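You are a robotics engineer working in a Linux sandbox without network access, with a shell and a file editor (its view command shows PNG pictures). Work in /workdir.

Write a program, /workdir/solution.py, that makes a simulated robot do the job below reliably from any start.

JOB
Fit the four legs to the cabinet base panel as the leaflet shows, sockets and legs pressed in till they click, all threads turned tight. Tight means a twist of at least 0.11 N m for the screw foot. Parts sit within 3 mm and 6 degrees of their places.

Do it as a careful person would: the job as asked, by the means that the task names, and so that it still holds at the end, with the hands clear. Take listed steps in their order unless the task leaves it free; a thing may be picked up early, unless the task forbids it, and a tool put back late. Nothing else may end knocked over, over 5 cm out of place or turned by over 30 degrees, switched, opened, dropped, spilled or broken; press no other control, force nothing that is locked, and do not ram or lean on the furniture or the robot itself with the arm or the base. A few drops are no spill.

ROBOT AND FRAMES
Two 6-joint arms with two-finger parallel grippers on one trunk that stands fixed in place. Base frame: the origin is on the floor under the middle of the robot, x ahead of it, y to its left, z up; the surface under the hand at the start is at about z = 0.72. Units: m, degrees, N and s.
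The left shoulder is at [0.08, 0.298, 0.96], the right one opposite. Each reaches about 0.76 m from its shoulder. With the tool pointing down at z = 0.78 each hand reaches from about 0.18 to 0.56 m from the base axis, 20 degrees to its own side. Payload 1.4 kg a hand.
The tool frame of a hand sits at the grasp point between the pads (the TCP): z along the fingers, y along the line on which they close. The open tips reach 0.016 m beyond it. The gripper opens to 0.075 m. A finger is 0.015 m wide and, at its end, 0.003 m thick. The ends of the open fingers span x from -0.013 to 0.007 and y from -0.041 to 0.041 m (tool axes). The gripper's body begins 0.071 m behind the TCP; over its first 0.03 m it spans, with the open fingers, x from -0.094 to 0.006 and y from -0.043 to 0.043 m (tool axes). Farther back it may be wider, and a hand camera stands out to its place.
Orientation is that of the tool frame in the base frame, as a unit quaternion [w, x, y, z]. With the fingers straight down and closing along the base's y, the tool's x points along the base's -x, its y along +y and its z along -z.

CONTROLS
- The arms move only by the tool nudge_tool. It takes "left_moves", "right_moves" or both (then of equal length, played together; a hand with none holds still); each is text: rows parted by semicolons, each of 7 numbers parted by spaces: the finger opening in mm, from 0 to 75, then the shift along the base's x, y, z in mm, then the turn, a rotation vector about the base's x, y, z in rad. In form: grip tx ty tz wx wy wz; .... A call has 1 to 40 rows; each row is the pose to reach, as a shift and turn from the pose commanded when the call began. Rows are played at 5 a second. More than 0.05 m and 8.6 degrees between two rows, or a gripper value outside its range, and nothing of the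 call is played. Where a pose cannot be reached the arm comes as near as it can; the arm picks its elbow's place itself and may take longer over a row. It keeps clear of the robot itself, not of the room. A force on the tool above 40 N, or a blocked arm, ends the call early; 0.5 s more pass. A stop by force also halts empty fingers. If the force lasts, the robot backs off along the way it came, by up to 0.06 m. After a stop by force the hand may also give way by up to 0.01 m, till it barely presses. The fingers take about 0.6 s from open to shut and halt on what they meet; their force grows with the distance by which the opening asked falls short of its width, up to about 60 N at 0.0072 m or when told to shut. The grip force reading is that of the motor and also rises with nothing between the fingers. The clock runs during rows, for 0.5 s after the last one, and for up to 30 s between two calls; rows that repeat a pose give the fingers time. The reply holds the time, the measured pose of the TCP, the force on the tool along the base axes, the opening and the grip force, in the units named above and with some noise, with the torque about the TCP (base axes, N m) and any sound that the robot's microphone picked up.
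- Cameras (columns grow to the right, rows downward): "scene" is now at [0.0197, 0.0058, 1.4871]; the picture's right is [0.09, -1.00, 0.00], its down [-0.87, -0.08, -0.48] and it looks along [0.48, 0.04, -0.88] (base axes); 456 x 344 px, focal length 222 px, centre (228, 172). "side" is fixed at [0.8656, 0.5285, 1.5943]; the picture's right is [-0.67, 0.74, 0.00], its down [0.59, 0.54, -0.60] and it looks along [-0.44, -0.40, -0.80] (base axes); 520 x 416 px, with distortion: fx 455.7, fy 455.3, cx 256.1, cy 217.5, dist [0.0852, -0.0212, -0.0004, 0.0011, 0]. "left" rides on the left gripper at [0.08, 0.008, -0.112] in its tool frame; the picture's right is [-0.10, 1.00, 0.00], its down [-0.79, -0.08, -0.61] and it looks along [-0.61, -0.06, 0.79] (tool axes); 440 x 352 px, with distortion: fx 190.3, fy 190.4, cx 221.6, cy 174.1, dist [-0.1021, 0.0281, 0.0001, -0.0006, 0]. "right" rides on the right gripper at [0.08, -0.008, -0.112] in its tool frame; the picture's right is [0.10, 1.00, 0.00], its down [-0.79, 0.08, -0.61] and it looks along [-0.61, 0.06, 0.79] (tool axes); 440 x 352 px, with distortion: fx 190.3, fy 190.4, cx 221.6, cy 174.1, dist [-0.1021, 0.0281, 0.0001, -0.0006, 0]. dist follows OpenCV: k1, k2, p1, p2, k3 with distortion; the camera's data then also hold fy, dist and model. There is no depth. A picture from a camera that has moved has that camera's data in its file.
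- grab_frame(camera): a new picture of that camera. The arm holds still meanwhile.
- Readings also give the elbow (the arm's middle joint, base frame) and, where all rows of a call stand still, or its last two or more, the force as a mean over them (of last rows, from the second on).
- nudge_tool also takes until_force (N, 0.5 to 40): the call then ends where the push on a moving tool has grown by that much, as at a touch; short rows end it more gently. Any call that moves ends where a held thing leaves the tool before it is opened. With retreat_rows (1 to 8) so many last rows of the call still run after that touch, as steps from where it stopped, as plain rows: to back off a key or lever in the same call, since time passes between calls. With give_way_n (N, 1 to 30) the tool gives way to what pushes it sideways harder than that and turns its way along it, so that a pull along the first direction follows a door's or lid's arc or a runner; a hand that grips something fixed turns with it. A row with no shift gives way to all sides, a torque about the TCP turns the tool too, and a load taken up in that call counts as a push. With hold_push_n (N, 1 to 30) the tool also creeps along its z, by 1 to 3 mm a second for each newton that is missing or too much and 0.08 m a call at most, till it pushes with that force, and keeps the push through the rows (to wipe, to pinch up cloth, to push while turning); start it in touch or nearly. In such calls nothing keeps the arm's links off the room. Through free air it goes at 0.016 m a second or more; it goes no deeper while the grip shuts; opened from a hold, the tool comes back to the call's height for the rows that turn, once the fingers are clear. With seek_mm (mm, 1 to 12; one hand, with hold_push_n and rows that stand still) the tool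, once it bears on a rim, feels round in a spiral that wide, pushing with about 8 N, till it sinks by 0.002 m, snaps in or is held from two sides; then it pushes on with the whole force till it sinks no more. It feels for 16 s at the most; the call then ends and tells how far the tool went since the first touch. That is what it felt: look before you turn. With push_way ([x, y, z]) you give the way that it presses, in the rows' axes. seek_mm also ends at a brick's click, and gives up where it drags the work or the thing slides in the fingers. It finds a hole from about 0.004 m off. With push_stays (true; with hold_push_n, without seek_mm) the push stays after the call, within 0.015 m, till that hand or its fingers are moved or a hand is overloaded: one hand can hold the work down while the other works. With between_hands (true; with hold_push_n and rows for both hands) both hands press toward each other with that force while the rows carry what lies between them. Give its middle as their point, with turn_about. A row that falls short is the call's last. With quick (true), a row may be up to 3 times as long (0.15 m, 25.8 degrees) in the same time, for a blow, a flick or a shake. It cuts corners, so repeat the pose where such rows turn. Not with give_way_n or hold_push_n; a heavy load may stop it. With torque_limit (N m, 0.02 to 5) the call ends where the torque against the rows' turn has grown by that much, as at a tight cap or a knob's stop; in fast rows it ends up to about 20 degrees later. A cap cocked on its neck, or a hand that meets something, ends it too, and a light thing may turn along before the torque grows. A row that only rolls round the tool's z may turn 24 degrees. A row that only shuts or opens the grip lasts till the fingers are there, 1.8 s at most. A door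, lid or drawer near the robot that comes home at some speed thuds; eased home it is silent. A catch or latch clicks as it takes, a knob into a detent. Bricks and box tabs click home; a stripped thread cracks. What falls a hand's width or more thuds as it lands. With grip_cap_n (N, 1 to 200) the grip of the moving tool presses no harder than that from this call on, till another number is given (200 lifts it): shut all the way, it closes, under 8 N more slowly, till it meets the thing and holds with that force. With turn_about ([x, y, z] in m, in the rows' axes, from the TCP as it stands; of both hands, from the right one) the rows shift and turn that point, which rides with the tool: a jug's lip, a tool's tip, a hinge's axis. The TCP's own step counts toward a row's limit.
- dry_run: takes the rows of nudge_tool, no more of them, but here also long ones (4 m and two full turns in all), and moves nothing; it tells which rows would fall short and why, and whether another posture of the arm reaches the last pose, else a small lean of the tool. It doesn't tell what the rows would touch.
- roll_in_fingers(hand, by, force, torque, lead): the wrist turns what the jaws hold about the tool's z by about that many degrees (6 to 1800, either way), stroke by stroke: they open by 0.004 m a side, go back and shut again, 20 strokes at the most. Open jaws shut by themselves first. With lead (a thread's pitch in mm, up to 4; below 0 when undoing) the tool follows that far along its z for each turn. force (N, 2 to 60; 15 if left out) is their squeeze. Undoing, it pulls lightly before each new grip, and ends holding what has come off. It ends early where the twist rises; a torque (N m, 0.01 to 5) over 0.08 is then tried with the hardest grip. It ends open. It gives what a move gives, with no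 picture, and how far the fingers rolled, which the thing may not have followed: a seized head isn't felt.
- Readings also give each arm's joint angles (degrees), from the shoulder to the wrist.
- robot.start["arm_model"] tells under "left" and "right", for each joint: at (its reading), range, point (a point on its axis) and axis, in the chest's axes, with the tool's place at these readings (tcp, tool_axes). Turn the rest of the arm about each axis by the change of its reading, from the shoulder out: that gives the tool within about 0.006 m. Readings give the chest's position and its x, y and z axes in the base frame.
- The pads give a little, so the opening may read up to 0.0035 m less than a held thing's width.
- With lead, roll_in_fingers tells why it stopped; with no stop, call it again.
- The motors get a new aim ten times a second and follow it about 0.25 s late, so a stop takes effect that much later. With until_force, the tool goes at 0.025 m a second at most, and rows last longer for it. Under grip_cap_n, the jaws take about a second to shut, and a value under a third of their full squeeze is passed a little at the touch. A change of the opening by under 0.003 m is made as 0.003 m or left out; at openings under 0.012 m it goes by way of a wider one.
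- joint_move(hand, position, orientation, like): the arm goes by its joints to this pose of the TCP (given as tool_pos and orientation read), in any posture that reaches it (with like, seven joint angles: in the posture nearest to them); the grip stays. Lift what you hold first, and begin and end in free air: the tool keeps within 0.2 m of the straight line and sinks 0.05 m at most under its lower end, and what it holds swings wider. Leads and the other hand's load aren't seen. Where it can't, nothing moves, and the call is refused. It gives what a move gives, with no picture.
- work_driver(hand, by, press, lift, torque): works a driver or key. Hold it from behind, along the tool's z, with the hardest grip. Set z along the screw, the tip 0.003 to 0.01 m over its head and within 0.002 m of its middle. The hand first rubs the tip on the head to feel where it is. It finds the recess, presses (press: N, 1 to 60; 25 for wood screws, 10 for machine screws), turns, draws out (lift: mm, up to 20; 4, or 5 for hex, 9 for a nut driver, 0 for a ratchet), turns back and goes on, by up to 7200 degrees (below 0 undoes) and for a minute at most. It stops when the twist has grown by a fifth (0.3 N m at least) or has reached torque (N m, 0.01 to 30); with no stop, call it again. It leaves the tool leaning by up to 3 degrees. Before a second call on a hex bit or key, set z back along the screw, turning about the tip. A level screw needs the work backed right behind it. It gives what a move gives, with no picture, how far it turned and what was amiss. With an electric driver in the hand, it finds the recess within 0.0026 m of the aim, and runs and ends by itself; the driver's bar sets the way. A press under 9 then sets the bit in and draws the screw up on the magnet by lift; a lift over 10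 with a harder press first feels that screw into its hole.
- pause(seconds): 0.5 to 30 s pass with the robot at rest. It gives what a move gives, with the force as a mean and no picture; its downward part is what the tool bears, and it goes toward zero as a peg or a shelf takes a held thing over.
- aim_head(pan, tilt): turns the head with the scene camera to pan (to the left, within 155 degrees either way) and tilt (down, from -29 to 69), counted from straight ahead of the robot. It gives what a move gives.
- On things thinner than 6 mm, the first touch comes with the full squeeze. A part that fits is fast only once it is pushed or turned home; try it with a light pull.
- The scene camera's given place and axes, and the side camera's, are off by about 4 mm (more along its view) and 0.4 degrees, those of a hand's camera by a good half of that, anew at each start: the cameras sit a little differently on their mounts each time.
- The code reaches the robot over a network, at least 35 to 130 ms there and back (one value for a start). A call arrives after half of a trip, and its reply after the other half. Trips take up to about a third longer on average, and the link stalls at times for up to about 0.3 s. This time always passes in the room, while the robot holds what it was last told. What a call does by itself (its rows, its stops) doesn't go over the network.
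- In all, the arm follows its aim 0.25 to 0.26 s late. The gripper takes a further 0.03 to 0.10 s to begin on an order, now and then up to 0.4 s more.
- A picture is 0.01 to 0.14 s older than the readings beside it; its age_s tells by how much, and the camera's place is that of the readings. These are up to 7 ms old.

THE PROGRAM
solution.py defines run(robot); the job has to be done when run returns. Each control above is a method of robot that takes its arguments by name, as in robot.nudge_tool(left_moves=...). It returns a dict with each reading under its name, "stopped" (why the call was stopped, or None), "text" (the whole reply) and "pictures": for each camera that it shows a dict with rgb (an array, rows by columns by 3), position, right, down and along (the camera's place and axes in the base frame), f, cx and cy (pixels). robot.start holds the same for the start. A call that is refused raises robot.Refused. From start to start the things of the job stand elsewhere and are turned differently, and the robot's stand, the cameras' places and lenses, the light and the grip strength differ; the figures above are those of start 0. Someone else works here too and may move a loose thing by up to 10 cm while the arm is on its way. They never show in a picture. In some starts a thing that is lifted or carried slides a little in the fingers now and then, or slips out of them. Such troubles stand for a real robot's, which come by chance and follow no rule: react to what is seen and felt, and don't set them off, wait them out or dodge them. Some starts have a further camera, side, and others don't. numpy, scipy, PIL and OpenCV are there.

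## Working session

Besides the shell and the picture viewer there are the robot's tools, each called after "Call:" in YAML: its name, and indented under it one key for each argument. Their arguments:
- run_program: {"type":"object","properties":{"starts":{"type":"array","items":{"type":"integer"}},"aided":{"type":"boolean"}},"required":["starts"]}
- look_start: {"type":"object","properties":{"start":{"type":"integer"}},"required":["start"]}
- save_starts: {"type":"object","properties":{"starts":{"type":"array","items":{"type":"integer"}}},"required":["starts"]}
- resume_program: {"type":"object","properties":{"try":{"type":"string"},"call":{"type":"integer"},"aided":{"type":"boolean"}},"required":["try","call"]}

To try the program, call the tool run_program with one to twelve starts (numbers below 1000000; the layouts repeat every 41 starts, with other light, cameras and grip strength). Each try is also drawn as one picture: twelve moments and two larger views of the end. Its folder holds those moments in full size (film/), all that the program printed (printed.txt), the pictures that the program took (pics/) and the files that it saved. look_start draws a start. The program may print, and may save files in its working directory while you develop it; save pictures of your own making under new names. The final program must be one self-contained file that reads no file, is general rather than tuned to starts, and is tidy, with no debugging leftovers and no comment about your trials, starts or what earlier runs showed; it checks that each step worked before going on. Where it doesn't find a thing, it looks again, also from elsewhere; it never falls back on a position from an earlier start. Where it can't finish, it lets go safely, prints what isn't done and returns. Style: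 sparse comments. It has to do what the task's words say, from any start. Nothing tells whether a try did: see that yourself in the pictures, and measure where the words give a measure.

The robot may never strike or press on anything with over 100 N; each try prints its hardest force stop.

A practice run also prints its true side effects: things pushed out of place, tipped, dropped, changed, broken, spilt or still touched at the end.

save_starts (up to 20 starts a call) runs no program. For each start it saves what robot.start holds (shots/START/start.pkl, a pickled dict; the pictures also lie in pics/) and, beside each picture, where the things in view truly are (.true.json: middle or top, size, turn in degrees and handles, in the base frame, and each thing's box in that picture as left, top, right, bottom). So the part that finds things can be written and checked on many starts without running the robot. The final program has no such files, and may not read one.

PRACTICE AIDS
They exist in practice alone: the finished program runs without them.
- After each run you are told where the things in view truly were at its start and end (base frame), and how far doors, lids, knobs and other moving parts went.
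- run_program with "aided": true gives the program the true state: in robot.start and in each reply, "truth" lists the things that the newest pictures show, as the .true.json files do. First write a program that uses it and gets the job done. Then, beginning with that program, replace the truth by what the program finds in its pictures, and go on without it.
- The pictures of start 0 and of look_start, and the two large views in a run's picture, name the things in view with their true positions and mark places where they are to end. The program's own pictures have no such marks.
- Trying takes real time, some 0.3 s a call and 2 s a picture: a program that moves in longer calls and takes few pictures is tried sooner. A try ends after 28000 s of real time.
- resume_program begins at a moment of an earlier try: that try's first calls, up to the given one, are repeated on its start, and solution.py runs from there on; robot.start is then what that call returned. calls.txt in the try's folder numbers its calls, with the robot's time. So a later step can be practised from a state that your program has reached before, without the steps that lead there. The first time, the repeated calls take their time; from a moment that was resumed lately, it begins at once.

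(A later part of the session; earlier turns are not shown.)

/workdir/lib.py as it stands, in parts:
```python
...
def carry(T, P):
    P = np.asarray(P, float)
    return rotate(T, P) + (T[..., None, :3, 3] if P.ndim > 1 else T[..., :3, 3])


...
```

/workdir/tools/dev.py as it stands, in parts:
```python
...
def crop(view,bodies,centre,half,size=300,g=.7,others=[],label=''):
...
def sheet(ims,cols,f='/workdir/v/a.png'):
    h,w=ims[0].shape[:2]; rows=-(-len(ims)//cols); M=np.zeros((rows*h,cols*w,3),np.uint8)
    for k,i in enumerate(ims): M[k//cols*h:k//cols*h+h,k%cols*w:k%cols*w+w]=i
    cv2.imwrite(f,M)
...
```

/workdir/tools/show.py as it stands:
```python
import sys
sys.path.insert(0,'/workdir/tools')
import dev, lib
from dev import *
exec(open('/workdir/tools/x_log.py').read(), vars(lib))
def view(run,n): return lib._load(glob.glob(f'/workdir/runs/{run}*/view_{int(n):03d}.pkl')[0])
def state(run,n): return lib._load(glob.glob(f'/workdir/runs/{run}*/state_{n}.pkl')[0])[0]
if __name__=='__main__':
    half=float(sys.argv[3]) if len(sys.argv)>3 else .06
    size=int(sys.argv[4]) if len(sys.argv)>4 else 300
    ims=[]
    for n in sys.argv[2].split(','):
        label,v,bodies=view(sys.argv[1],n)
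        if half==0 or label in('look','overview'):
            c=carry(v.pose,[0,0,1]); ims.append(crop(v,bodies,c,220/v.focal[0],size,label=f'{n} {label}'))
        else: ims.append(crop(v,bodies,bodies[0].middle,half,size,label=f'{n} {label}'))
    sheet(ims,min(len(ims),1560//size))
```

```bash
cd /workdir; cut -c1-190 runs/015_start0/dev.txt | grep -v "^.*-- state" | sed -n '6,125p'
```

```text
27 64s PLAN right socket[0.597, -0.201, 0.756]/1 -> 0 socket[0.609, -0.075, 0.747]/0 cost 1.72 pitch 35 tool tilts [35, 35] cpu 3.3
29 74s   confirm 0.86/127 [ 1.9  1.  -0.1 -0.2  0.4  0.9] TRUE[0.2 0.3 0.2] tilt 0 est 0.3
35 79s   look 0:0.95/36 2:0.56/65
35 79s   confirm 0.81/113 [-0.3  0.   0.2  0.1 -0.1  0.2] TRUE[ 0.6  0.3 -0. ] tilt 0 est 0.4
40 84s   in hand 0.75/91 [-0.8 -0.3 -0.7 -0.1 -0.3  0. ] w 40.6 0:0.93/33 2:0.80/105 TRUE[ 1.3  0.7 -0.4] tilt 0 est 0.7
42 88s   in hand 0.80/92 [-0.1 -0.1  0.4  0.1  0.2 -0.1] w 40.6 0:0.97/148 1:0.91/128 2:0.77/16 TRUE[-0.6 -0.8 -0.5] tilt 1 est 0.7
44 90s   in hand 0.78/92 [-0.1  0.   0.2  0.1 -0.   0.1] w 40.6 0:0.95/134 1:0.86/124 2:0.85/18 TRUE[-0.2 -0.4 -1. ] tilt 1 est 0.4
49 96s   push 4  [ 0.1 -0.3 13. ] -> [ 0.2  0.2  0.8  0.2 -0.1 -0.3] F [-0.4  0.3  7.2]
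50 98s   ! {'hold_push_n': 18, 'push_way': [0, 0, -1]} None snap [-11.6, -3.8, 19.0]
50 98s   push 18  [0.2 0.2 0.8] -> [-0.5  0.3 -2.8  0.4  0.1  0.1] F [-11.6  -3.8  19. ]
53 102s PLAN left socket[0.562, 0.313, 0.756]/1 -> 2 socket[0.61, 0.186, 0.747]/0 cost 1.07 pitch 25 tool tilts [26, 25] cpu 2.5
57 116s   confirm 0.77/134 [ 1.  -0.6 -0.5 -0.8  0.2  0. ] TRUE[-1.2 -0.   0.4] tilt 0 est 0.1
61 119s   confirm 0.67/121 [ 0.1  0.5 -0.2 -0.3  0.1  0.3] TRUE[-1.3 -0.5  0.6] tilt 0 est 0.5
64 122s   in hand 0.66/95 [-0.2 -0.1 -0.   0.3  0.1  0.4] w 40.3 0:0.99/32 1:0.93/118 TRUE[-0.5 -1.2  0.9] tilt 0 est 0.7
66 126s   in hand 0.77/95 [-0.2  0.1  0.4 -0.2  0.1 -0.5] w 40.3 0:0.96/85 1:0.79/27 2:0.91/44 TRUE[-2.   0.5  1.2] tilt 0 est 0.5
68 127s   in hand 0.74/96 [-0.  -0.   0.2 -0.   0.2 -0.1] w 40.3 0:0.97/65 1:0.76/25 2:0.88/40 TRUE[-2.2 -0.   0.8] tilt 1 est 0.3
73 133s   push 4  [-1.4 -0.1 11.2] -> [ 1.3 -0.3 -1.3  0.1 -0.5  0.2] F [-4.6  1.1  6.6]
74 136s   ! {'hold_push_n': 18, 'push_way': [0, 0, -1]} None snap [-10.0, 2.3, 18.4]
74 136s   push 18  [ 1.3 -0.3 -1.3] -> [ 1.  -0.6 -5.  -0.  -0.4  0.1] F [-10.    2.3  18.4]
77 139s PLAN right socket[0.459, -0.076, 0.756]/0 -> 1 socket[0.488, -0.075, 0.747]/0 cost 0.11 pitch 10 tool tilts [10, 10] cpu 1.6
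82 152s   confirm 0.86/132 [ 0.   0.5  0.1 -0.3 -0.  -0.2] TRUE[ 0.  -1.1  0. ] tilt 0 est 0.3
86 156s   confirm 0.82/127 [-0.3  0.1  0.2 -0.3  0.2 -0. ] TRUE[ 0.2 -1.1 -0.2] tilt 0 est 0.3
89 158s   in hand 0.81/86 [ 0.2 -0.2 -0.1  0.1 -0.1 -0. ] w 39.2 0:1.00/59 2:0.96/30 TRUE[ 0.4 -0.4 -0.3] tilt 0 est 0.3
92 165s   in hand 0.79/86 [ 0.1 -0.  -0.  -0.   0.1 -0.1] w 39.2 0:0.98/94 2:0.96/25 TRUE[-0.3 -1.9 -0.2] tilt 1 est 0.2
94 166s   in hand 0.78/86 [ 0.1 -0.  -0.1  0.   0.2  0.2] w 39.2 0:0.98/80 2:0.94/22 TRUE[ 0.3 -2.  -0.2] tilt 0 est 0.1
99 172s   push 4  [-0.1  0.1 13.9] -> [0.5 0.3 0.5 0.1 0.1 0.1] F [1.2 1.5 6.9]
100 175s   ! {'hold_push_n': 18, 'push_way': [0, 0, -1]} None snap [-5.5, -3.2, 18.7]
100 175s   push 18  [0.5 0.3 0.5] -> [-0.5  0.5 -2.5 -0.1  0.4 -0.1] F [-5.5 -3.2 18.7]
103 178s PLAN left socket[0.416, 0.265, 0.738]/0 -> 3 socket[0.487, 0.185, 0.747]/0 cost 0.02 pitch 5 tool tilts [5, 5] cpu 0.6
107 188s   confirm 0.70/146 [ 1.1  1.   0.   0.2 -0.2  0.1] TRUE[-2.1 -0.4  0.2] tilt 0 est 0.4
114 194s   confirm 0.71/127 [ 0.1  0.3 -0.1 -0.1 -0.1  0.5] TRUE[-2.2 -0.8  0.4] tilt 0 est 0.4
118 198s   in hand 0.64/98 [-1.2 -0.1 -0.4  0.1  0.5 -0.5] w 39.2 0:0.97/70 1:0.99/31 TRUE[-1.1 -1.8  0.5] tilt 1 est 0.6
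120 200s   in hand 0.67/97 [-0.4 -0.1  0.9  0.1  0.2  0.7] w 39.2 0:0.99/83 1:0.97/89 TRUE[-1.4 -1.5  1.4] tilt 0 est 0.2
122 201s   in hand 0.70/96 [-0.2 -0.   0.3  0.1  0.3  0. ] w 39.2 0:0.99/78 1:0.98/75 TRUE[-1.7 -0.9  1.6] tilt 0 est 0.5
127 207s   push 4  [-0.1 -0.1 12.9] -> [ 0.6  0.1 -0.6  0.2 -0.1  0.1] F [-0.9  1.1  4.7]
128 210s   ! {'hold_push_n': 18, 'push_way': [0, 0, -1]} None snap [-5.7, 3.6, 19.6]
128 210s   push 18  [ 0.6  0.1 -0.6] -> [ 0.2  0.4 -3.5  0.1  0.2 -0. ] F [-5.7  3.6 19.6]
131 213s PLAN right leg[0.589, -0.375, 0.767]/1 -> 0 leg[0.612, -0.075, 0.785]/0 cost 1.19 pitch 35 tool tilts [34, 35] cpu 3.3
134 224s   confirm 0.87/87 [-0.1 -2.2 -0.3 -0.3 -0.4  0. ] TRUE[ 0.9  0.9 -0.1] tilt 0 est 0.1
139 229s   confirm 0.90/86 [ 0.4  0.  -0.1 -0.2 -0.2 -0. ] TRUE[0.4 1.1 0. ] tilt 0 est 0.2
142 231s   in hand 0.86/83 [-0.  -0.1 -0.7  0.1 -1.8 -0.1] w 31.1 2:0.88/35 TRUE[0.3 1.7 0.3] tilt 0 est 1.8
144 235s   in hand 0.83/83 [-0.7 -0.1  0.1  0.   1.1 -0. ] w 31.1 0:0.99/71 1:0.99/33 2:0.88/24 TRUE[-1.4 -0.2 -0.2] tilt 2 est 1.2
146 236s   in hand 0.84/83 [-0.3 -0.1  0.3 -0.1  0.2  0.1] w 31.1 0:0.99/71 1:0.97/29 2:0.80/31 TRUE[-2.  -1.1 -0. ] tilt 1 est 0.6
151 243s   push 4  [-0.4 -0.5 25.7] -> [ 1.9  0.3  0.5  0.4 -0.8  0.3] F [2.  1.9 6. ]
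152 245s   push 18  [1.9 0.3 0.5] -> [ 1.2 -0.1 -2.4  0.4 -0.6  0.2] F [-5.7 -2.2 18.2]
153 248s   ! {'hold_push_n': 30, 'push_way': [0, 0, -1]} None snap [-11.5, -4.7, 28.2]
153 248s   push 30  [ 1.2 -0.1 -2.4] -> [ 5.5  2.  -6.6  0.6 -1.9  0.7] F [-11.5  -4.7  28.2]
156 251s PLAN left leg[0.564, 0.487, 0.767]/1 -> 2 leg[0.611, 0.185, 0.785]/0 cost 0.81 pitch 25 tool tilts [24, 25] cpu 2.1
160 263s   confirm 0.78/86 [-1.1  0.7 -0.2 -0.1  0.4  0.1] TRUE[ 1.1 -1.9 -0.1] tilt 0 est 1.0
167 269s   confirm 0.73/86 [ 1.3  0.4 -0.5 -0.   0.2 -0. ] TRUE[ 0.  -2.3  0.4] tilt 0 est 1.2
171 273s   in hand 0.71/80 [ 0.  -0.1 -0.5  0.  -1.7  0. ] w 30.8 1:0.97/46 TRUE[ 0.2 -3.4 -0.2] tilt 1 est 0.2
173 276s   in hand 0.74/80 [-0.1 -0.2  0.1 -0.1  0.3  0.1] w 30.8 0:0.98/71 1:0.91/33 TRUE[-3.  -0.2  1. ] tilt 1 est 0.7
175 277s   in hand 0.77/80 [-0.1 -0.   0.1 -0.   0.1  0. ] w 30.8 0:0.94/69 1:0.85/31 TRUE[-3.6 -0.6  2. ] tilt 0 est 0.2
180 283s   push 4  [ 0.2 -0.  27. ] -> [ 1.6 -0.8 -1.1 -0.1 -0.3  0.2] F [ 1.9 -0.7  5.3]
181 286s   ! {'hold_push_n': 18, 'push_way': [0, 0, -1]} None snap [-4.9, 0.3, 17.7]
181 286s   push 18  [ 1.6 -0.8 -1.1] -> [ 1.4 -0.7 -5.1 -0.1 -0.6  0.2] F [-4.9  0.3 17.7]
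184 289s PLAN right leg[0.51, -0.372, 0.767]/0 -> 1 leg[0.495, -0.074, 0.786]/0 cost 0.21 pitch 10 tool tilts [10, 10] cpu 1.2
188 300s   confirm 0.87/82 [ 0.  -0.8 -0.1 -0.4  0.4  0. ] TRUE[-1.4 -0.3  0. ] tilt 0 est 1.0
191 303s   confirm 0.91/84 [ 0.  -0.   0.   0.7 -0.3 -0. ] TRUE[-2. -1.  0.] tilt 0 est 0.3
198 309s   in hand 0.86/73 [-0.3 -0.4 -1.3 -0.5 -1.5  0.1] w 31.5 0:0.99/100 1:0.95/153 2:0.96/112 TRUE[-2.2 -2.8 -0.5] tilt 1 est 1.0
200 312s   in hand 0.83/73 [-0.3  0.   0.4  0.   0.2 -0. ] w 31.5 0:0.99/126 1:0.99/160 2:0.85/89 TRUE[-0.9 -0.5  0.1] tilt 1 est 0.2
202 313s   in hand 0.83/74 [-0.4  0.1  0.7  0.   0.2 -0. ] w 31.5 0:0.99/133 1:0.98/154 2:0.84/87 TRUE[-1.6 -1.9  0.3] tilt 1 est 0.3
207 320s   push 4  [-0.2  0.6 27.2] -> [-1.6 -0.5 22.1 -0.1  0.2  0. ] F [3.  2.  7.7]
208 336s   push 10 {'seek_mm': 4} [-1.6 -0.5 22.1] -> [-1.7 -0.2 21.5  0.   0.1 -0.6] F [-3.4 -2.1  7.8]
210 337s   in hand 0.83/74 [-0.5  0.   0.4  0.1  0.5 -0. ] w 31.5 0:0.99/133 1:0.98/151 2:0.85/88 TRUE[-2.4 -1.7  0.9] tilt 1 est 0.8
212 338s   in hand 0.85/74 [-0.2 -0.   0.2  0.   0.1 -0. ] w 31.5 0:0.99/132 1:0.97/149 2:0.83/86 TRUE[-2.7 -1.4  1.2] tilt 1 est 0.3
217 345s   push 4  [ 1.   0.6 27.7] -> [ 1.2  0.   5.2  0.1 -0.3 -0. ] F [1.5 0.9 1.2]
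218 347s   ! {'hold_push_n': 18, 'push_way': [0, 0, -1]} None snap [2.9, 2.3, 18.1]
218 347s   push 18  [1.2 0.  5.2] -> [ 0.8 -0.8 -4.   0.2 -0.3  0. ] F [ 2.9  2.3 18.1]
221 351s PLAN left leg[0.484, 0.487, 0.768]/0 -> 3 leg[0.49, 0.185, 0.786]/0 cost 0.10 pitch 10 tool tilts [10, 10] cpu 0.4
225 360s   confirm 0.86/83 [-0.9  0.2 -0.2  0.2  0.9  0. ] TRUE[ 1.   0.5 -0.3] tilt 0 est 1.3
231 365s   confirm 0.74/85 [ 0.7 -0.7 -0.3 -0.2  0.5  0. ] TRUE[1.3 1.4 0. ] tilt 0 est 1.7
236 369s   in hand 0.67/74 [ 0.1 -0.2 -0.1 -0.1 -2.1  0. ] w 31.1 0:0.99/62 1:0.96/136 TRUE[-0.2  1.2  0.1] tilt 0 est 0.2
238 372s   look 0:0.98/121 1:0.93/62 2:0.50/11
238 372s   in hand 0.77/75 [-0.5  0.   1.1  0.1  0.3 -0. ] w 31.1 0:0.98/121 1:0.93/62 2:0.50/11 TRUE[-1.4  1.7  1.8] tilt 0 est 0.2
240 373s   in hand 0.79/75 [-0.4  0.   0.4  0.1  0.1 -0. ] w 31.1 0:0.98/113 1:0.91/60 TRUE[-1.2  1.8  2.9] tilt 0 est 0.1
244 379s   push 4  [ 0.3 -0.2 26.1] -> [ 1.  -1.4  4.  -0.4  0.1  0. ] F [-1.1  0.   0.4]
245 382s   ! {'hold_push_n': 18, 'push_way': [0, 0, -1]} None snap [3.3, -0.8, 17.8]
245 382s   push 18  [ 1.  -1.4  4. ] -> [ 0.3 -0.6 -4.2 -0.3 -0.1  0. ] F [ 3.3 -0.8 17.8]
248 385s PLAN right foot[0.594, -0.289, 0.744]/0 -> 0 foot[0.619, -0.072, 0.834]/0 cost 2.12 pitch 40 tool tilts [40, 40] cpu 2.8
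253 401s   confirm 0.84/63 [-0.4 -1.8  0.1  0.5 -0.   0.1] TRUE[ 0.2  1.3 -0.3] tilt 0 est 0.3
257 405s   confirm 0.80/57 [-1.1 -3.  -0.   0.1 -0.   0.3] TRUE[ 1.1  4.3 -0.4] tilt 0 est 0.4
264 411s   in hand 0.71/60 [-0.7 -0.2 -1.   0.1  0.4 -0. ] w 45.5 0:0.93/70 2:0.89/93 TRUE[ 1.5  4.1 -1.6] tilt 1 est 0.9
266 414s   in hand 0.71/59 [-0.1 -0.1 -0.2  0.1  0.4 -0. ] w 45.5 0:0.95/63 1:1.00/24 TRUE[ 4.3  2.  -1.5] tilt 1 est 1.1
268 415s   in hand 0.69/59 [ 0.1  0.  -0.1  0.1 -0.   0.2] w 45.5 0:0.81/65 1:0.96/20 TRUE[ 4.9  0.9 -2. ] tilt 1 est 0.2
270 419s   push 4  [ 0.1  0.2 14.2] -> [ 4.   1.9 11.5  0.2 -1.3 -0.2] F [-3.9 -1.8  5. ]
271 436s   push 10 {'seek_mm': 4} [ 4.   1.9 11.5] -> [ 5.  -0.7  9.6  3.1 -7.3 -0.6] F [4.6 1.4 8.7]
273 437s   look 0:0.93/66 1:0.99/26 2:0.54/11
273 437s   in hand 0.69/56 [0.  0.  0.  0.  0.9 0.1] w 45.5 0:0.93/66 1:0.99/26 2:0.54/11 TRUE[ 3.8  2.2 -1.7] tilt 4 est 3.4
275 438s   in hand 0.67/58 [-0.   0.  -0.1 -0.1  0.3 -0. ] w 45.5 0:0.92/69 1:0.99/30 2:0.67/14 TRUE[ 4.   1.6 -1.1] tilt 2 est 2.3
280 444s   push 4  [-0.3  0.5 14.2] -> [ 4.6  2.1 11.9  0.5 -1.7 -0.1] F [-0.4 -0.3  5.4]
281 460s   push 10 {'seek_mm': 6} [ 4.6  2.1 11.9] -> [ 3.  -4.   8.3  4.2 -8.3  0.5] F [-2.   0.7 10.1]
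283 461s   look 0:0.92/65 1:0.98/27 2:0.45/9
283 461s   in hand 0.72/54 [-0.  -0.1 -0.1 -0.1  1.1 -0.1] w 45.5 0:0.92/65 1:0.98/27 2:0.45/9 TRUE[ 3.9  1.9 -0.7] tilt 6 est 5.1
285 462s   in hand 0.69/55 [ 0.1  0.1  0.  -0.1 -0.1  0.2] w 45.5 0:0.91/66 1:0.99/26 2:0.68/14 TRUE[ 4.2  2.6 -1.6] tilt 2 est 2.0
290 468s   push 4  [-0.1 -1.8 13.8] -> [ 4.6 -0.1 11.6  0.2 -1.4  0.1] F [-2.6 -1.7  6.2]
291 485s   push 10 {'seek_mm': 8} [ 4.6 -0.1 11.6] -> [ 1.5 -2.9  8.2  3.1 -8.4  0.2] F [-2.7 -1.9 10.1]
292 486s SETBACK Setback('the foot did not go in')
295 493s   in hand 0.72/59 [ 0.1 -0.   0.1 -0.   0.5  0.2] w 45.8 0:0.98/52 1:0.86/63 TRUE[-0.8  2.5 -0.8] tilt 2 est 0.7
297 497s   push 2  [ 0.1 -0.6  4.2] -> [ 2.4  4.1  0.6  0.9 -0.6  0.3] F [-0.1 -0.8  4.2]
306 514s inspect [0.335, 0.115, 0.742] foot[0.339, 0.122, 0.735]/1 0.91 TRUE[-1.5  0.7  2.1] tilt 0 est 0.9
308 519s overview 0:0.97/175 1:0.99/166 2:0.94/166 missing []
308 519s PLAN right foot[0.339, 0.122, 0.735]/1 -> 0 foot[0.617, -0.077, 0.834]/0 cost 1.43 pitch 35 tool tilts [34, 35] cpu 3.2
311 529s   confirm 0.72/78 [-1.   0.8  0.4  2.1 -1.2  0.2] TRUE[-1.  -1.5  1.7] tilt 0 est 1.6
314 532s   confirm 0.64/77 [ 0.   0.   0.4  1.  -0.4  0.1] TRUE[-1.1 -1.8  1.4] tilt 0 est 2.6
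319 536s   in hand 0.66/60 [ 0.  -0.  -0.   0.   0.8 -0.1] w 45.8 0:0.98/65 1:0.91/65 TRUE[-0.8 -3.3  1. ] tilt 0 est 1.7
321 540s   in hand 0.60/59 [-0.5 -0.1 -0.5  0.1  1.9  0.1] w 45.8 0:0.97/66 1:0.96/37 TRUE[-0.7 -1.1 -0.3] tilt 2 est 1.9
323 542s   in hand 0.63/59 [ 0.6  0.   0.5 -0.1 -1.8  0. ] w 45.8 0:0.96/68 1:0.98/26 2:0.68/14 TRUE[-1.1 -1.7  0.6] tilt 0 est 1.3
328 548s   push 4  [ 0.2  0.4 13.7] -> [ 0.3  0.9 -1.6 -0.  -0.2  0.2] F [-2.7 -1.2  5.7]
331 551s STROKE right [ 55. 130. 115.]
334 557s   ! {'until_force': 12} stopped in row 6 (right hand): the force on the tool changed by as much as was asked; the commanded pose now l None [-0.2, 0.6, 0.5]
336 557s   look 0:0.98/75 1:0.59/64
341 566s   twist 0 + 114.4 False M [0.12 0.13 0.05] F [-6.7 -4.2  1.5] w 45.8 panel [555.8  51.9  90.7] [(0.833, 44.0, 0)]
344 571s   look 0:0.62/74 1:0.39/55
348 579s   twist 114 + 114.0 False M [0.03 0.1  0.13] F [-8.2 -5.8  0.5] w 46.5 panel [554.5  51.2  90.9] [(0.832, -70.0, 0)]
351 584s   look 0:0.77/70 1:0.46/58
357 594s   twist 228 + 114.1 False M [-0.02  0.23  0.1 ] F [-0.4  0.9  3.7] w 46.9 panel [555.3  51.6  91.6] [(0.832, 176.0, 0)]
360 598s SETBACK Setback('the panel is not where it was')
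364 609s overview 0:0.97/175 1:0.99/166 2:0.94/166 missing []
364 609s STROKE right [ 50. 125. 110.]
```

```bash
cd /workdir; cut -c1-150 runs/015_start0/dev.txt | grep -v "^.*-- state" | sed -n '126,$p' | grep -v "confirm\|in hand" | head -75; python3 tools/show.py 015 253,257,268,336,344,351,360,202 0 390
```

```text
368 619s   ! {'until_force': 12} stopped in row 5 (right hand): the force on the tool changed by as much as was asked; the commanded pose now l None [
371 625s   twist 342 + 109.4 False M [-0.07  0.26  0.1 ] F [11.5  8.5  0. ] w 45.8 panel [554.5  51.1  91.2] [(0.831, 68.0, 0)]
378 638s   twist 452 + 108.4 False M [-0.19  0.31  0.12] F [4.3 4.5 0.8] w 45.8 panel [549.6  47.7  90.4] [(0.83, -42.0, 0)]
387 652s   twist 560 + 109.8 False M [-0.11 -0.05  0.05] F [-11.3  -8.9   0. ] w 46.5 panel [550.4  47.9  90. ] [(0.829, -151.0, 0)]
396 665s   twist 670 + 109.3 False M [0.08 0.11 0.07] F [ 1.5  0.6 -0.4] w 45.5 panel [550.3  47.7  90. ] [(0.828, 100.0, 0)]
402 677s   twist 779 + 109.4 False M [0.08 0.16 0.06] F [2.6 2.9 2.9] w 46.5 panel [551.6  47.8  90.3] [(0.827, -10.0, 0)]
411 692s   twist 889 + 109.5 False M [-0.02  0.09  0.03] F [ 1.3  1.  -0.4] w 46.5 panel [552.3  47.7  90.5] [(0.826, -119.0, 0)]
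421 709s   ! {'torque_limit': 0.2} stopped in row 4 (right hand): the torque grew by the amount asked; the commanded pose is now the measured one None
421 709s   twist 998 + 84.2 True M [-0.01  0.08 -0.13] F [4.8 4.5 0.5] w 46.2 panel [552.6  47.5  90.5] [(0.825, 162.0, 0)]
422 710s   ! {'torque_limit': 0.1} stopped in row 3 (right hand): the torque grew by the amount asked; the commanded pose is now the measured one None
422 710s   twist 998 + 0.3 True M [0.03 0.08 0.01] F [3.1 2.5 1.4] w 46.2 panel [552.6  47.5  90.5] [(0.825, 161.0, 0)]
424 712s PLAN left foot[0.563, 0.399, 0.744]/0 -> 2 foot[0.614, 0.178, 0.834]/0 cost 1.53 pitch 30 tool tilts [30, 30] cpu 2.0
448 744s   push 4  [ 0.7 -0.2 14.2] -> [-0.3 -0.6 -1.2 -0.1 -0.2 -0.1] F [-5.2  0.3  3.5]
451 748s STROKE left [ 55. 395. 135.]
461 763s   twist 0 + 134.9 False M [-0.09  0.12  0.04] F [-0.2 -0.9 -5.7] w 46.9 panel [552.6  47.9  90.3] [(0.833, -114.0, 0)]
470 778s   twist 135 + 135.0 False M [-0.1   0.04  0.05] F [ 2.2 -0.1 -7.8] w 45.5 panel [552.5  48.2  90.3] [(0.833, 116.0, 0)]
479 795s   twist 270 + 133.6 False M [0.07 0.23 0.11] F [-1.6 -0.3  1.2] w 45.8 panel [550.8  50.8  90.4] [(0.831, 24.0, 0)]
488 811s   twist 403 + 134.4 False M [-0.08  0.1   0.02] F [-2.8 -0.6 -0.9] w 47.3 panel [549.5  52.5  90.9] [(0.83, -111.0, 0)]
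495 825s   twist 538 + 134.7 False M [-0.09  0.16  0.05] F [-2.  -0.8  0.1] w 45.5 panel [549.9  53.   91.1] [(0.829, 115.0, 0)]
501 838s   twist 673 + 134.6 False M [0.17 0.04 0.06] F [7.6 1.5 1.1] w 47.3 panel [550.7  53.2  91.2] [(0.828, -19.0, 0)]
506 851s   twist 807 + 134.8 False M [-0.21  0.04  0.03] F [-12.2  -2.2  -3.5] w 45.5 panel [550.5  53.6  91.5] [(0.827, -154.0, 0)]
513 868s   twist 942 + 135.0 False M [0.07 0.14 0.05] F [ 4.7  1.9 -0.1] w 46.9 panel [550.9  53.9  91.3] [(0.826, 71.0, 0)]
520 883s   ! {'torque_limit': 0.2} stopped in row 15 (left hand): the torque grew by the amount asked; the commanded pose is now the measured one None
520 883s   twist 1077 + 52.6 True M [ 0.05 -0.1  -0.02] F [-1.5  0.2 -0.1] w 45.8 panel [551.1  54.2  91. ] [(0.825, 21.0, 0)]
521 884s   ! {'torque_limit': 0.1} stopped in row 3 (left hand): the torque grew by the amount asked; the commanded pose is now the measured one None 
521 884s   twist 1077 + 0.3 True M [ 0.12 -0.02  0.14] F [ 0.7 -0.3 -0.6] w 45.8 panel [551.1  54.2  91. ] [(0.825, 21.0, 0)]
523 886s PLAN right foot[0.515, -0.284, 0.744]/0 -> 1 foot[0.491, -0.077, 0.834]/0 cost 0.70 pitch 15 tool tilts [15, 15] cpu 1.4
548 921s   push 4  [ 1.3 -0.1 15.9] -> [-0.9 -0.5  0.8 -0.1  0.3  0.3] F [0.8 0.8 5.5]
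551 924s STROKE right [  5. 290. 150.]
553 927s   look 0:0.72/108 2:0.46/64
557 931s   look 0:1.00/72 2:0.54/67
564 942s   twist 0 + 149.8 False M [ 0.05 -0.39  0.11] F [3.4 3.4 0.1] w 45.8 panel [553.5  55.4  90.9] [(0.833, -18.0, 0)]
572 956s   twist 150 + 150.0 False M [0.06 0.06 0.01] F [-9.3 -3.8  0.6] w 45.8 panel [552.3  54.8  91.1] [(0.832, -167.0, 0)]
581 972s   twist 300 + 149.7 False M [-0.11  0.03  0.09] F [5.8 2.6 1.8] w 45.8 panel [552.1  55.   91.2] [(0.831, 44.0, 0)]
590 987s   twist 449 + 149.6 False M [ 0.13 -0.39  0.06] F [-3.4 -1.5  0.7] w 45.5 panel [552.3  55.1  91.1] [(0.829, -106.0, 0)]
597 1001s   twist 599 + 150.1 False M [ 0.03 -0.02  0.05] F [-7.2 -4.   0.4] w 45.5 panel [552.1  55.3  91.2] [(0.828, 104.0, 0)]
608 1018s   twist 749 + 150.2 False M [ 0.22 -0.29  0.01] F [-7.1 -3.7  0.4] w 45.5 panel [552.1  55.2  91.2] [(0.827, -46.0, 0)]
618 1038s   twist 899 + 150.1 False M [-0.08 -0.03  0.03] F [5.2 1.9 0.7] w 45.5 panel [552.1  55.4  91.2] [(0.826, 164.0, 0)]
628 1055s   ! {'torque_limit': 0.2} stopped in row 11 (right hand): the torque grew by the amount asked; the commanded pose is now the measured on Non
628 1055s   twist 1050 + 33.5 True M [ 0.    0.03 -0.09] F [3.1 0.7 1.2] w 45.5 panel [552.2  55.3  91.2] [(0.825, 132.0, 0)]
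629 1056s   ! {'torque_limit': 0.1} stopped in row 4 (right hand): the torque grew by the amount asked; the commanded pose is now the measured one Non
629 1056s   twist 1050 + 0.4 True M [-0.01  0.07  0.  ] F [-3.3 -2.5 -0.6] w 45.5 panel [552.2  55.3  91.2] [(0.825, 132.0, 0)]
631 1058s PLAN left foot[0.484, 0.399, 0.744]/0 -> 3 foot[0.488, 0.184, 0.834]/0 cost 0.56 pitch -5 tool tilts [5, 5] cpu 0.5
649 1085s   look 0:0.98/74 1:0.58/12
656 1092s   push 4  [-0.2  0.5 13.9] -> [-1.4  0.5 -2.8  0.  -0.   0.2] F [-1.9  1.6  4.3]
659 1095s STROKE left [  0. 215. 150.]
674 1114s   twist 0 + 150.0 False M [0.12 0.18 0.05] F [-2.2  0.7 -0.4] w 46.5 panel [552.   53.6  91. ] [(0.833, 11.0, 0)]
681 1128s   twist 150 + 150.2 False M [0.01 0.1  0.02] F [ 5.5 -2.3  2. ] w 46.5 panel [552.8  54.2  91.2] [(0.832, -139.0, 0)]
690 1144s   twist 300 + 149.9 False M [-0.05  0.05  0.04] F [ 3.  -2.3  3.4] w 46.5 panel [553.1  54.5  91.3] [(0.831, 71.0, 0)]
700 1160s   twist 450 + 150.1 False M [0.02 0.1  0.06] F [ 0.5 -1.3  1.9] w 46.5 panel [553.3  54.5  91.2] [(0.83, -80.0, 0)]
709 1175s   twist 600 + 150.3 False M [-0.11  0.08  0.09] F [ 6.1 -2.1  1.5] w 46.5 panel [553.2  54.6  91.2] [(0.828, 130.0, 0)]
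720 1192s   twist 750 + 150.0 False M [-0.05 -0.05  0.14] F [-6.5  2.1  0.6] w 46.5 panel [553.3  54.7  91.3] [(0.827, -20.0, 0)]
731 1215s   twist 900 + 150.2 False M [0.01 0.21 0.03] F [ 2.9 -3.1  3.9] w 46.5 panel [553.2  54.8  91.2] [(0.826, -170.0, 0)]
737 1230s   ! {'torque_limit': 0.2} stopped in row 19 (left hand): the torque grew by the amount asked; the commanded pose is now the measured one Non
737 1230s   twist 1051 + 66.5 True M [-0.04  0.04 -0.06] F [-3.8  0.8 -0.2] w 46.5 panel [553.4  54.9  91.3] [(0.825, 124.0, 0)]
738 1231s   ! {'torque_limit': 0.1} stopped in row 3 (left hand): the torque grew by the amount asked; the commanded pose is now the measured one None
738 1231s   twist 1051 + 0.4 True M [-0.02  0.01  0.06] F [ 2.  -0.5 -0.1] w 46.5 panel [553.4  54.9  91.3] [(0.825, 124.0, 0)]
741 1238s END real 1365Traceback (most recent call last):
  File "/workdir/tools/show.py", line 13, in <module>
    label,v,bodies=view(sys.argv[1],n)
                   ~~~~^^^^^^^^^^^^^^^
  File "/workdir/tools/show.py", line 6, in view
    def view(run,n): return lib._load(glob.glob(f'/workdir/runs/{run}*/view_{int(n):03d}.pkl')[0])
                                      ~~~~~~~~~~~~~~~~~~~~~~~~~~~~~~~~~~~~~~~~~~~~~~~~~~~~~~~~^^^
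IndexError: list index out of range
```

View /workdir/v/a.png

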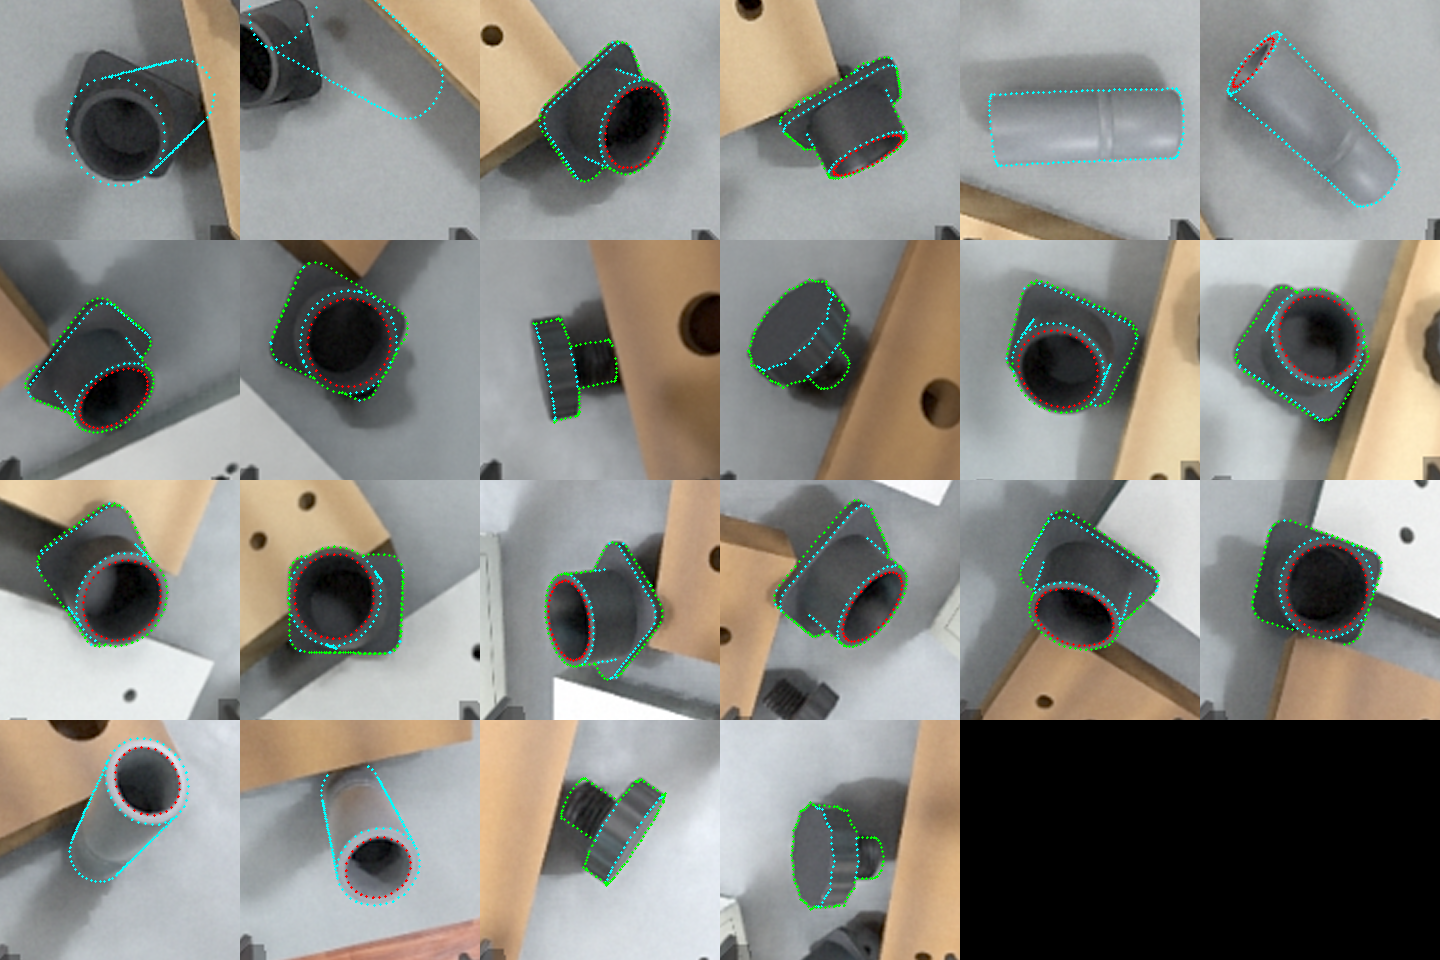

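```bash
cd /workdir; cp -r src bak/src_0210; python3 - <<'E'
import sys; sys.path.insert(0,'/workdir/tools')
from show import *
ims=[]
for n in (253,257,268,336,351,202):
    label,v,bodies=view('015',n)
    rig=state('015',248)
    if label!='look':
        bodies=bodies+(rig.bodies() if n>248 else [])
    ims.append(crop(v,bodies,carry(v.pose,[0,0,1]),200/v.focal[0],520,label=f'{n} {label}'))
sheet(ims,3)
E
```

```text
(no output)
```

View /workdir/v/a.png

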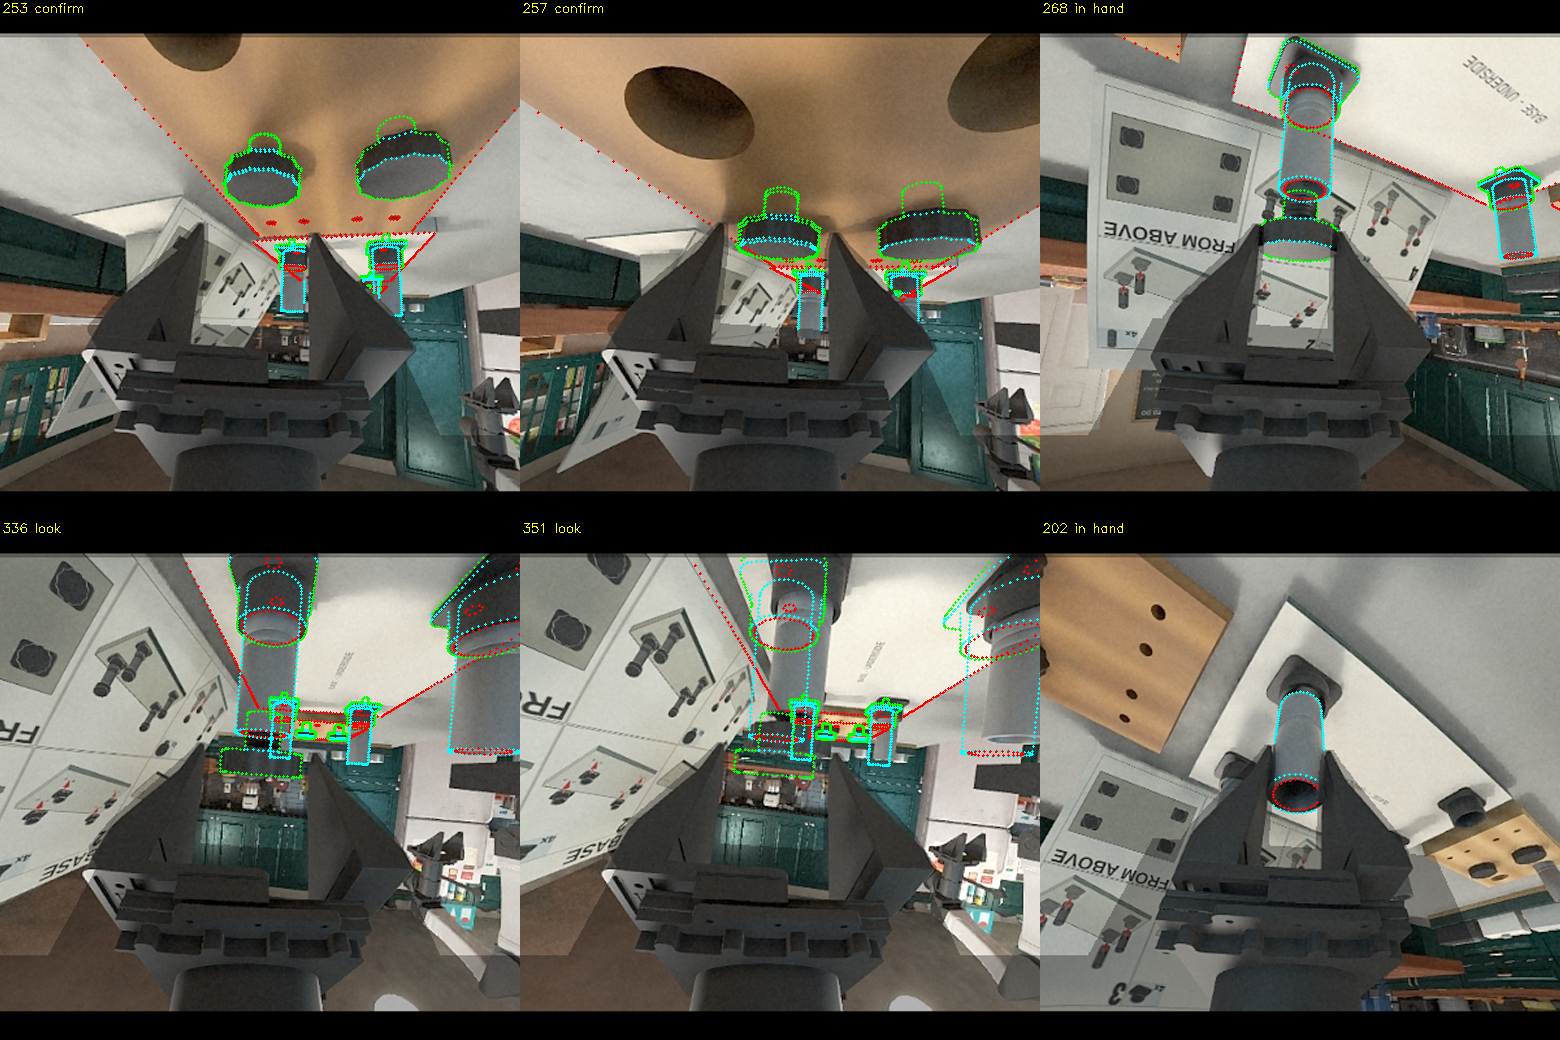

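```bash
cd /workdir; cat tools/fitdims.py; python3 - <<'E'
import sys; sys.path.insert(0,'/workdir/tools')
from show import *
ims=[]
for n in (142,146,171,236):
    label,v,bodies=view('015',n)
    ims.append(crop(v,[],bodies[0].middle,.055,390,label=f'{n} {label}'))
for n in (142,146,171,236):
    label,v,bodies=view('015',n)
    ims.append(crop(v,bodies,bodies[0].middle,.055,390,label=f'{n} {label}'))
sheet(ims,4)
E
```

```text
from show import *
def fit_dims(groups, which, names, prior_pose=(0.001,0.5*RAD), iters=6):
    """groups: list of (pose, views, others). Each view gets its own small pose correction."""
    items=[[pose,pose,v,others] for pose,views,others in groups for v in views]
    for it in range(iters):
        shape=lib.make_shapes()[which]
        n=len(names); N=n+6*len(items); H=np.eye(N)*1e-6; g=np.zeros(N); tot=np.zeros(2)
        variants=[]
        for k in names:
            vars(lib)[k]+=1e-7; variants.append(lib.make_shapes()[which]); vars(lib)[k]-=1e-7
        for i,(p0,pose,v,others) in enumerate(items):
            eye=carry(inv(pose),v.eye)
            P,t,o,st,w=shape.edges(eye)
            E=[carry(pose,P),rotate(pose,t),rotate(pose,o),st,w,np.arange(len(P))]
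            E=v.visible([a[w>0.1] for a in E],others)
            m=v.match(E[:5],3 if it<3 else 2); idx=E[5]
            miss,J,wt=m.linear(m.P,pose[:3,3],1.2 if it<3 else .7)
            D=np.stack([(m.misses(carry(pose,s.edges(eye)[0][idx]))-miss)/1e-7 for s in variants],1)
            A=np.zeros((len(miss),N)); A[:,:n]=D; A[:,n+6*i:n+6*i+6]=J
            H+=A.T@(A*wt[:,None])/.5**2; g+=A.T@(wt*miss)/.5**2
            pr=1/np.repeat(prior_pose,3)**2; k=np.arange(n+6*i,n+6*i+6)
            H[k,k]+=pr; g[k]+=pr*gap(p0,pose); tot+=m.support()
        H[np.arange(n),np.arange(n)]+=[1/(0.1 if 'FLARE' in k else .002)**2 for k in names]
        d=-np.linalg.solve(H,g)
        for k,x in zip(names,d): vars(lib)[k]+=x
        for i,item in enumerate(items): item[1]=nudged(item[1],d[n+6*i:n+6*i+6])
        print(it,(tot[0]/tot[1]).round(3),{k:round(float(vars(lib)[k])*1000,2) for k in names})
    print('sd',np.sqrt(np.diag(np.linalg.inv(H))[:n])*1000)
    for p0,pose,v,o in items: print((gap(p0,pose)*np.repeat([1000,1/RAD],3)).round(1))
    return lib.make_shapes()[which],items
```

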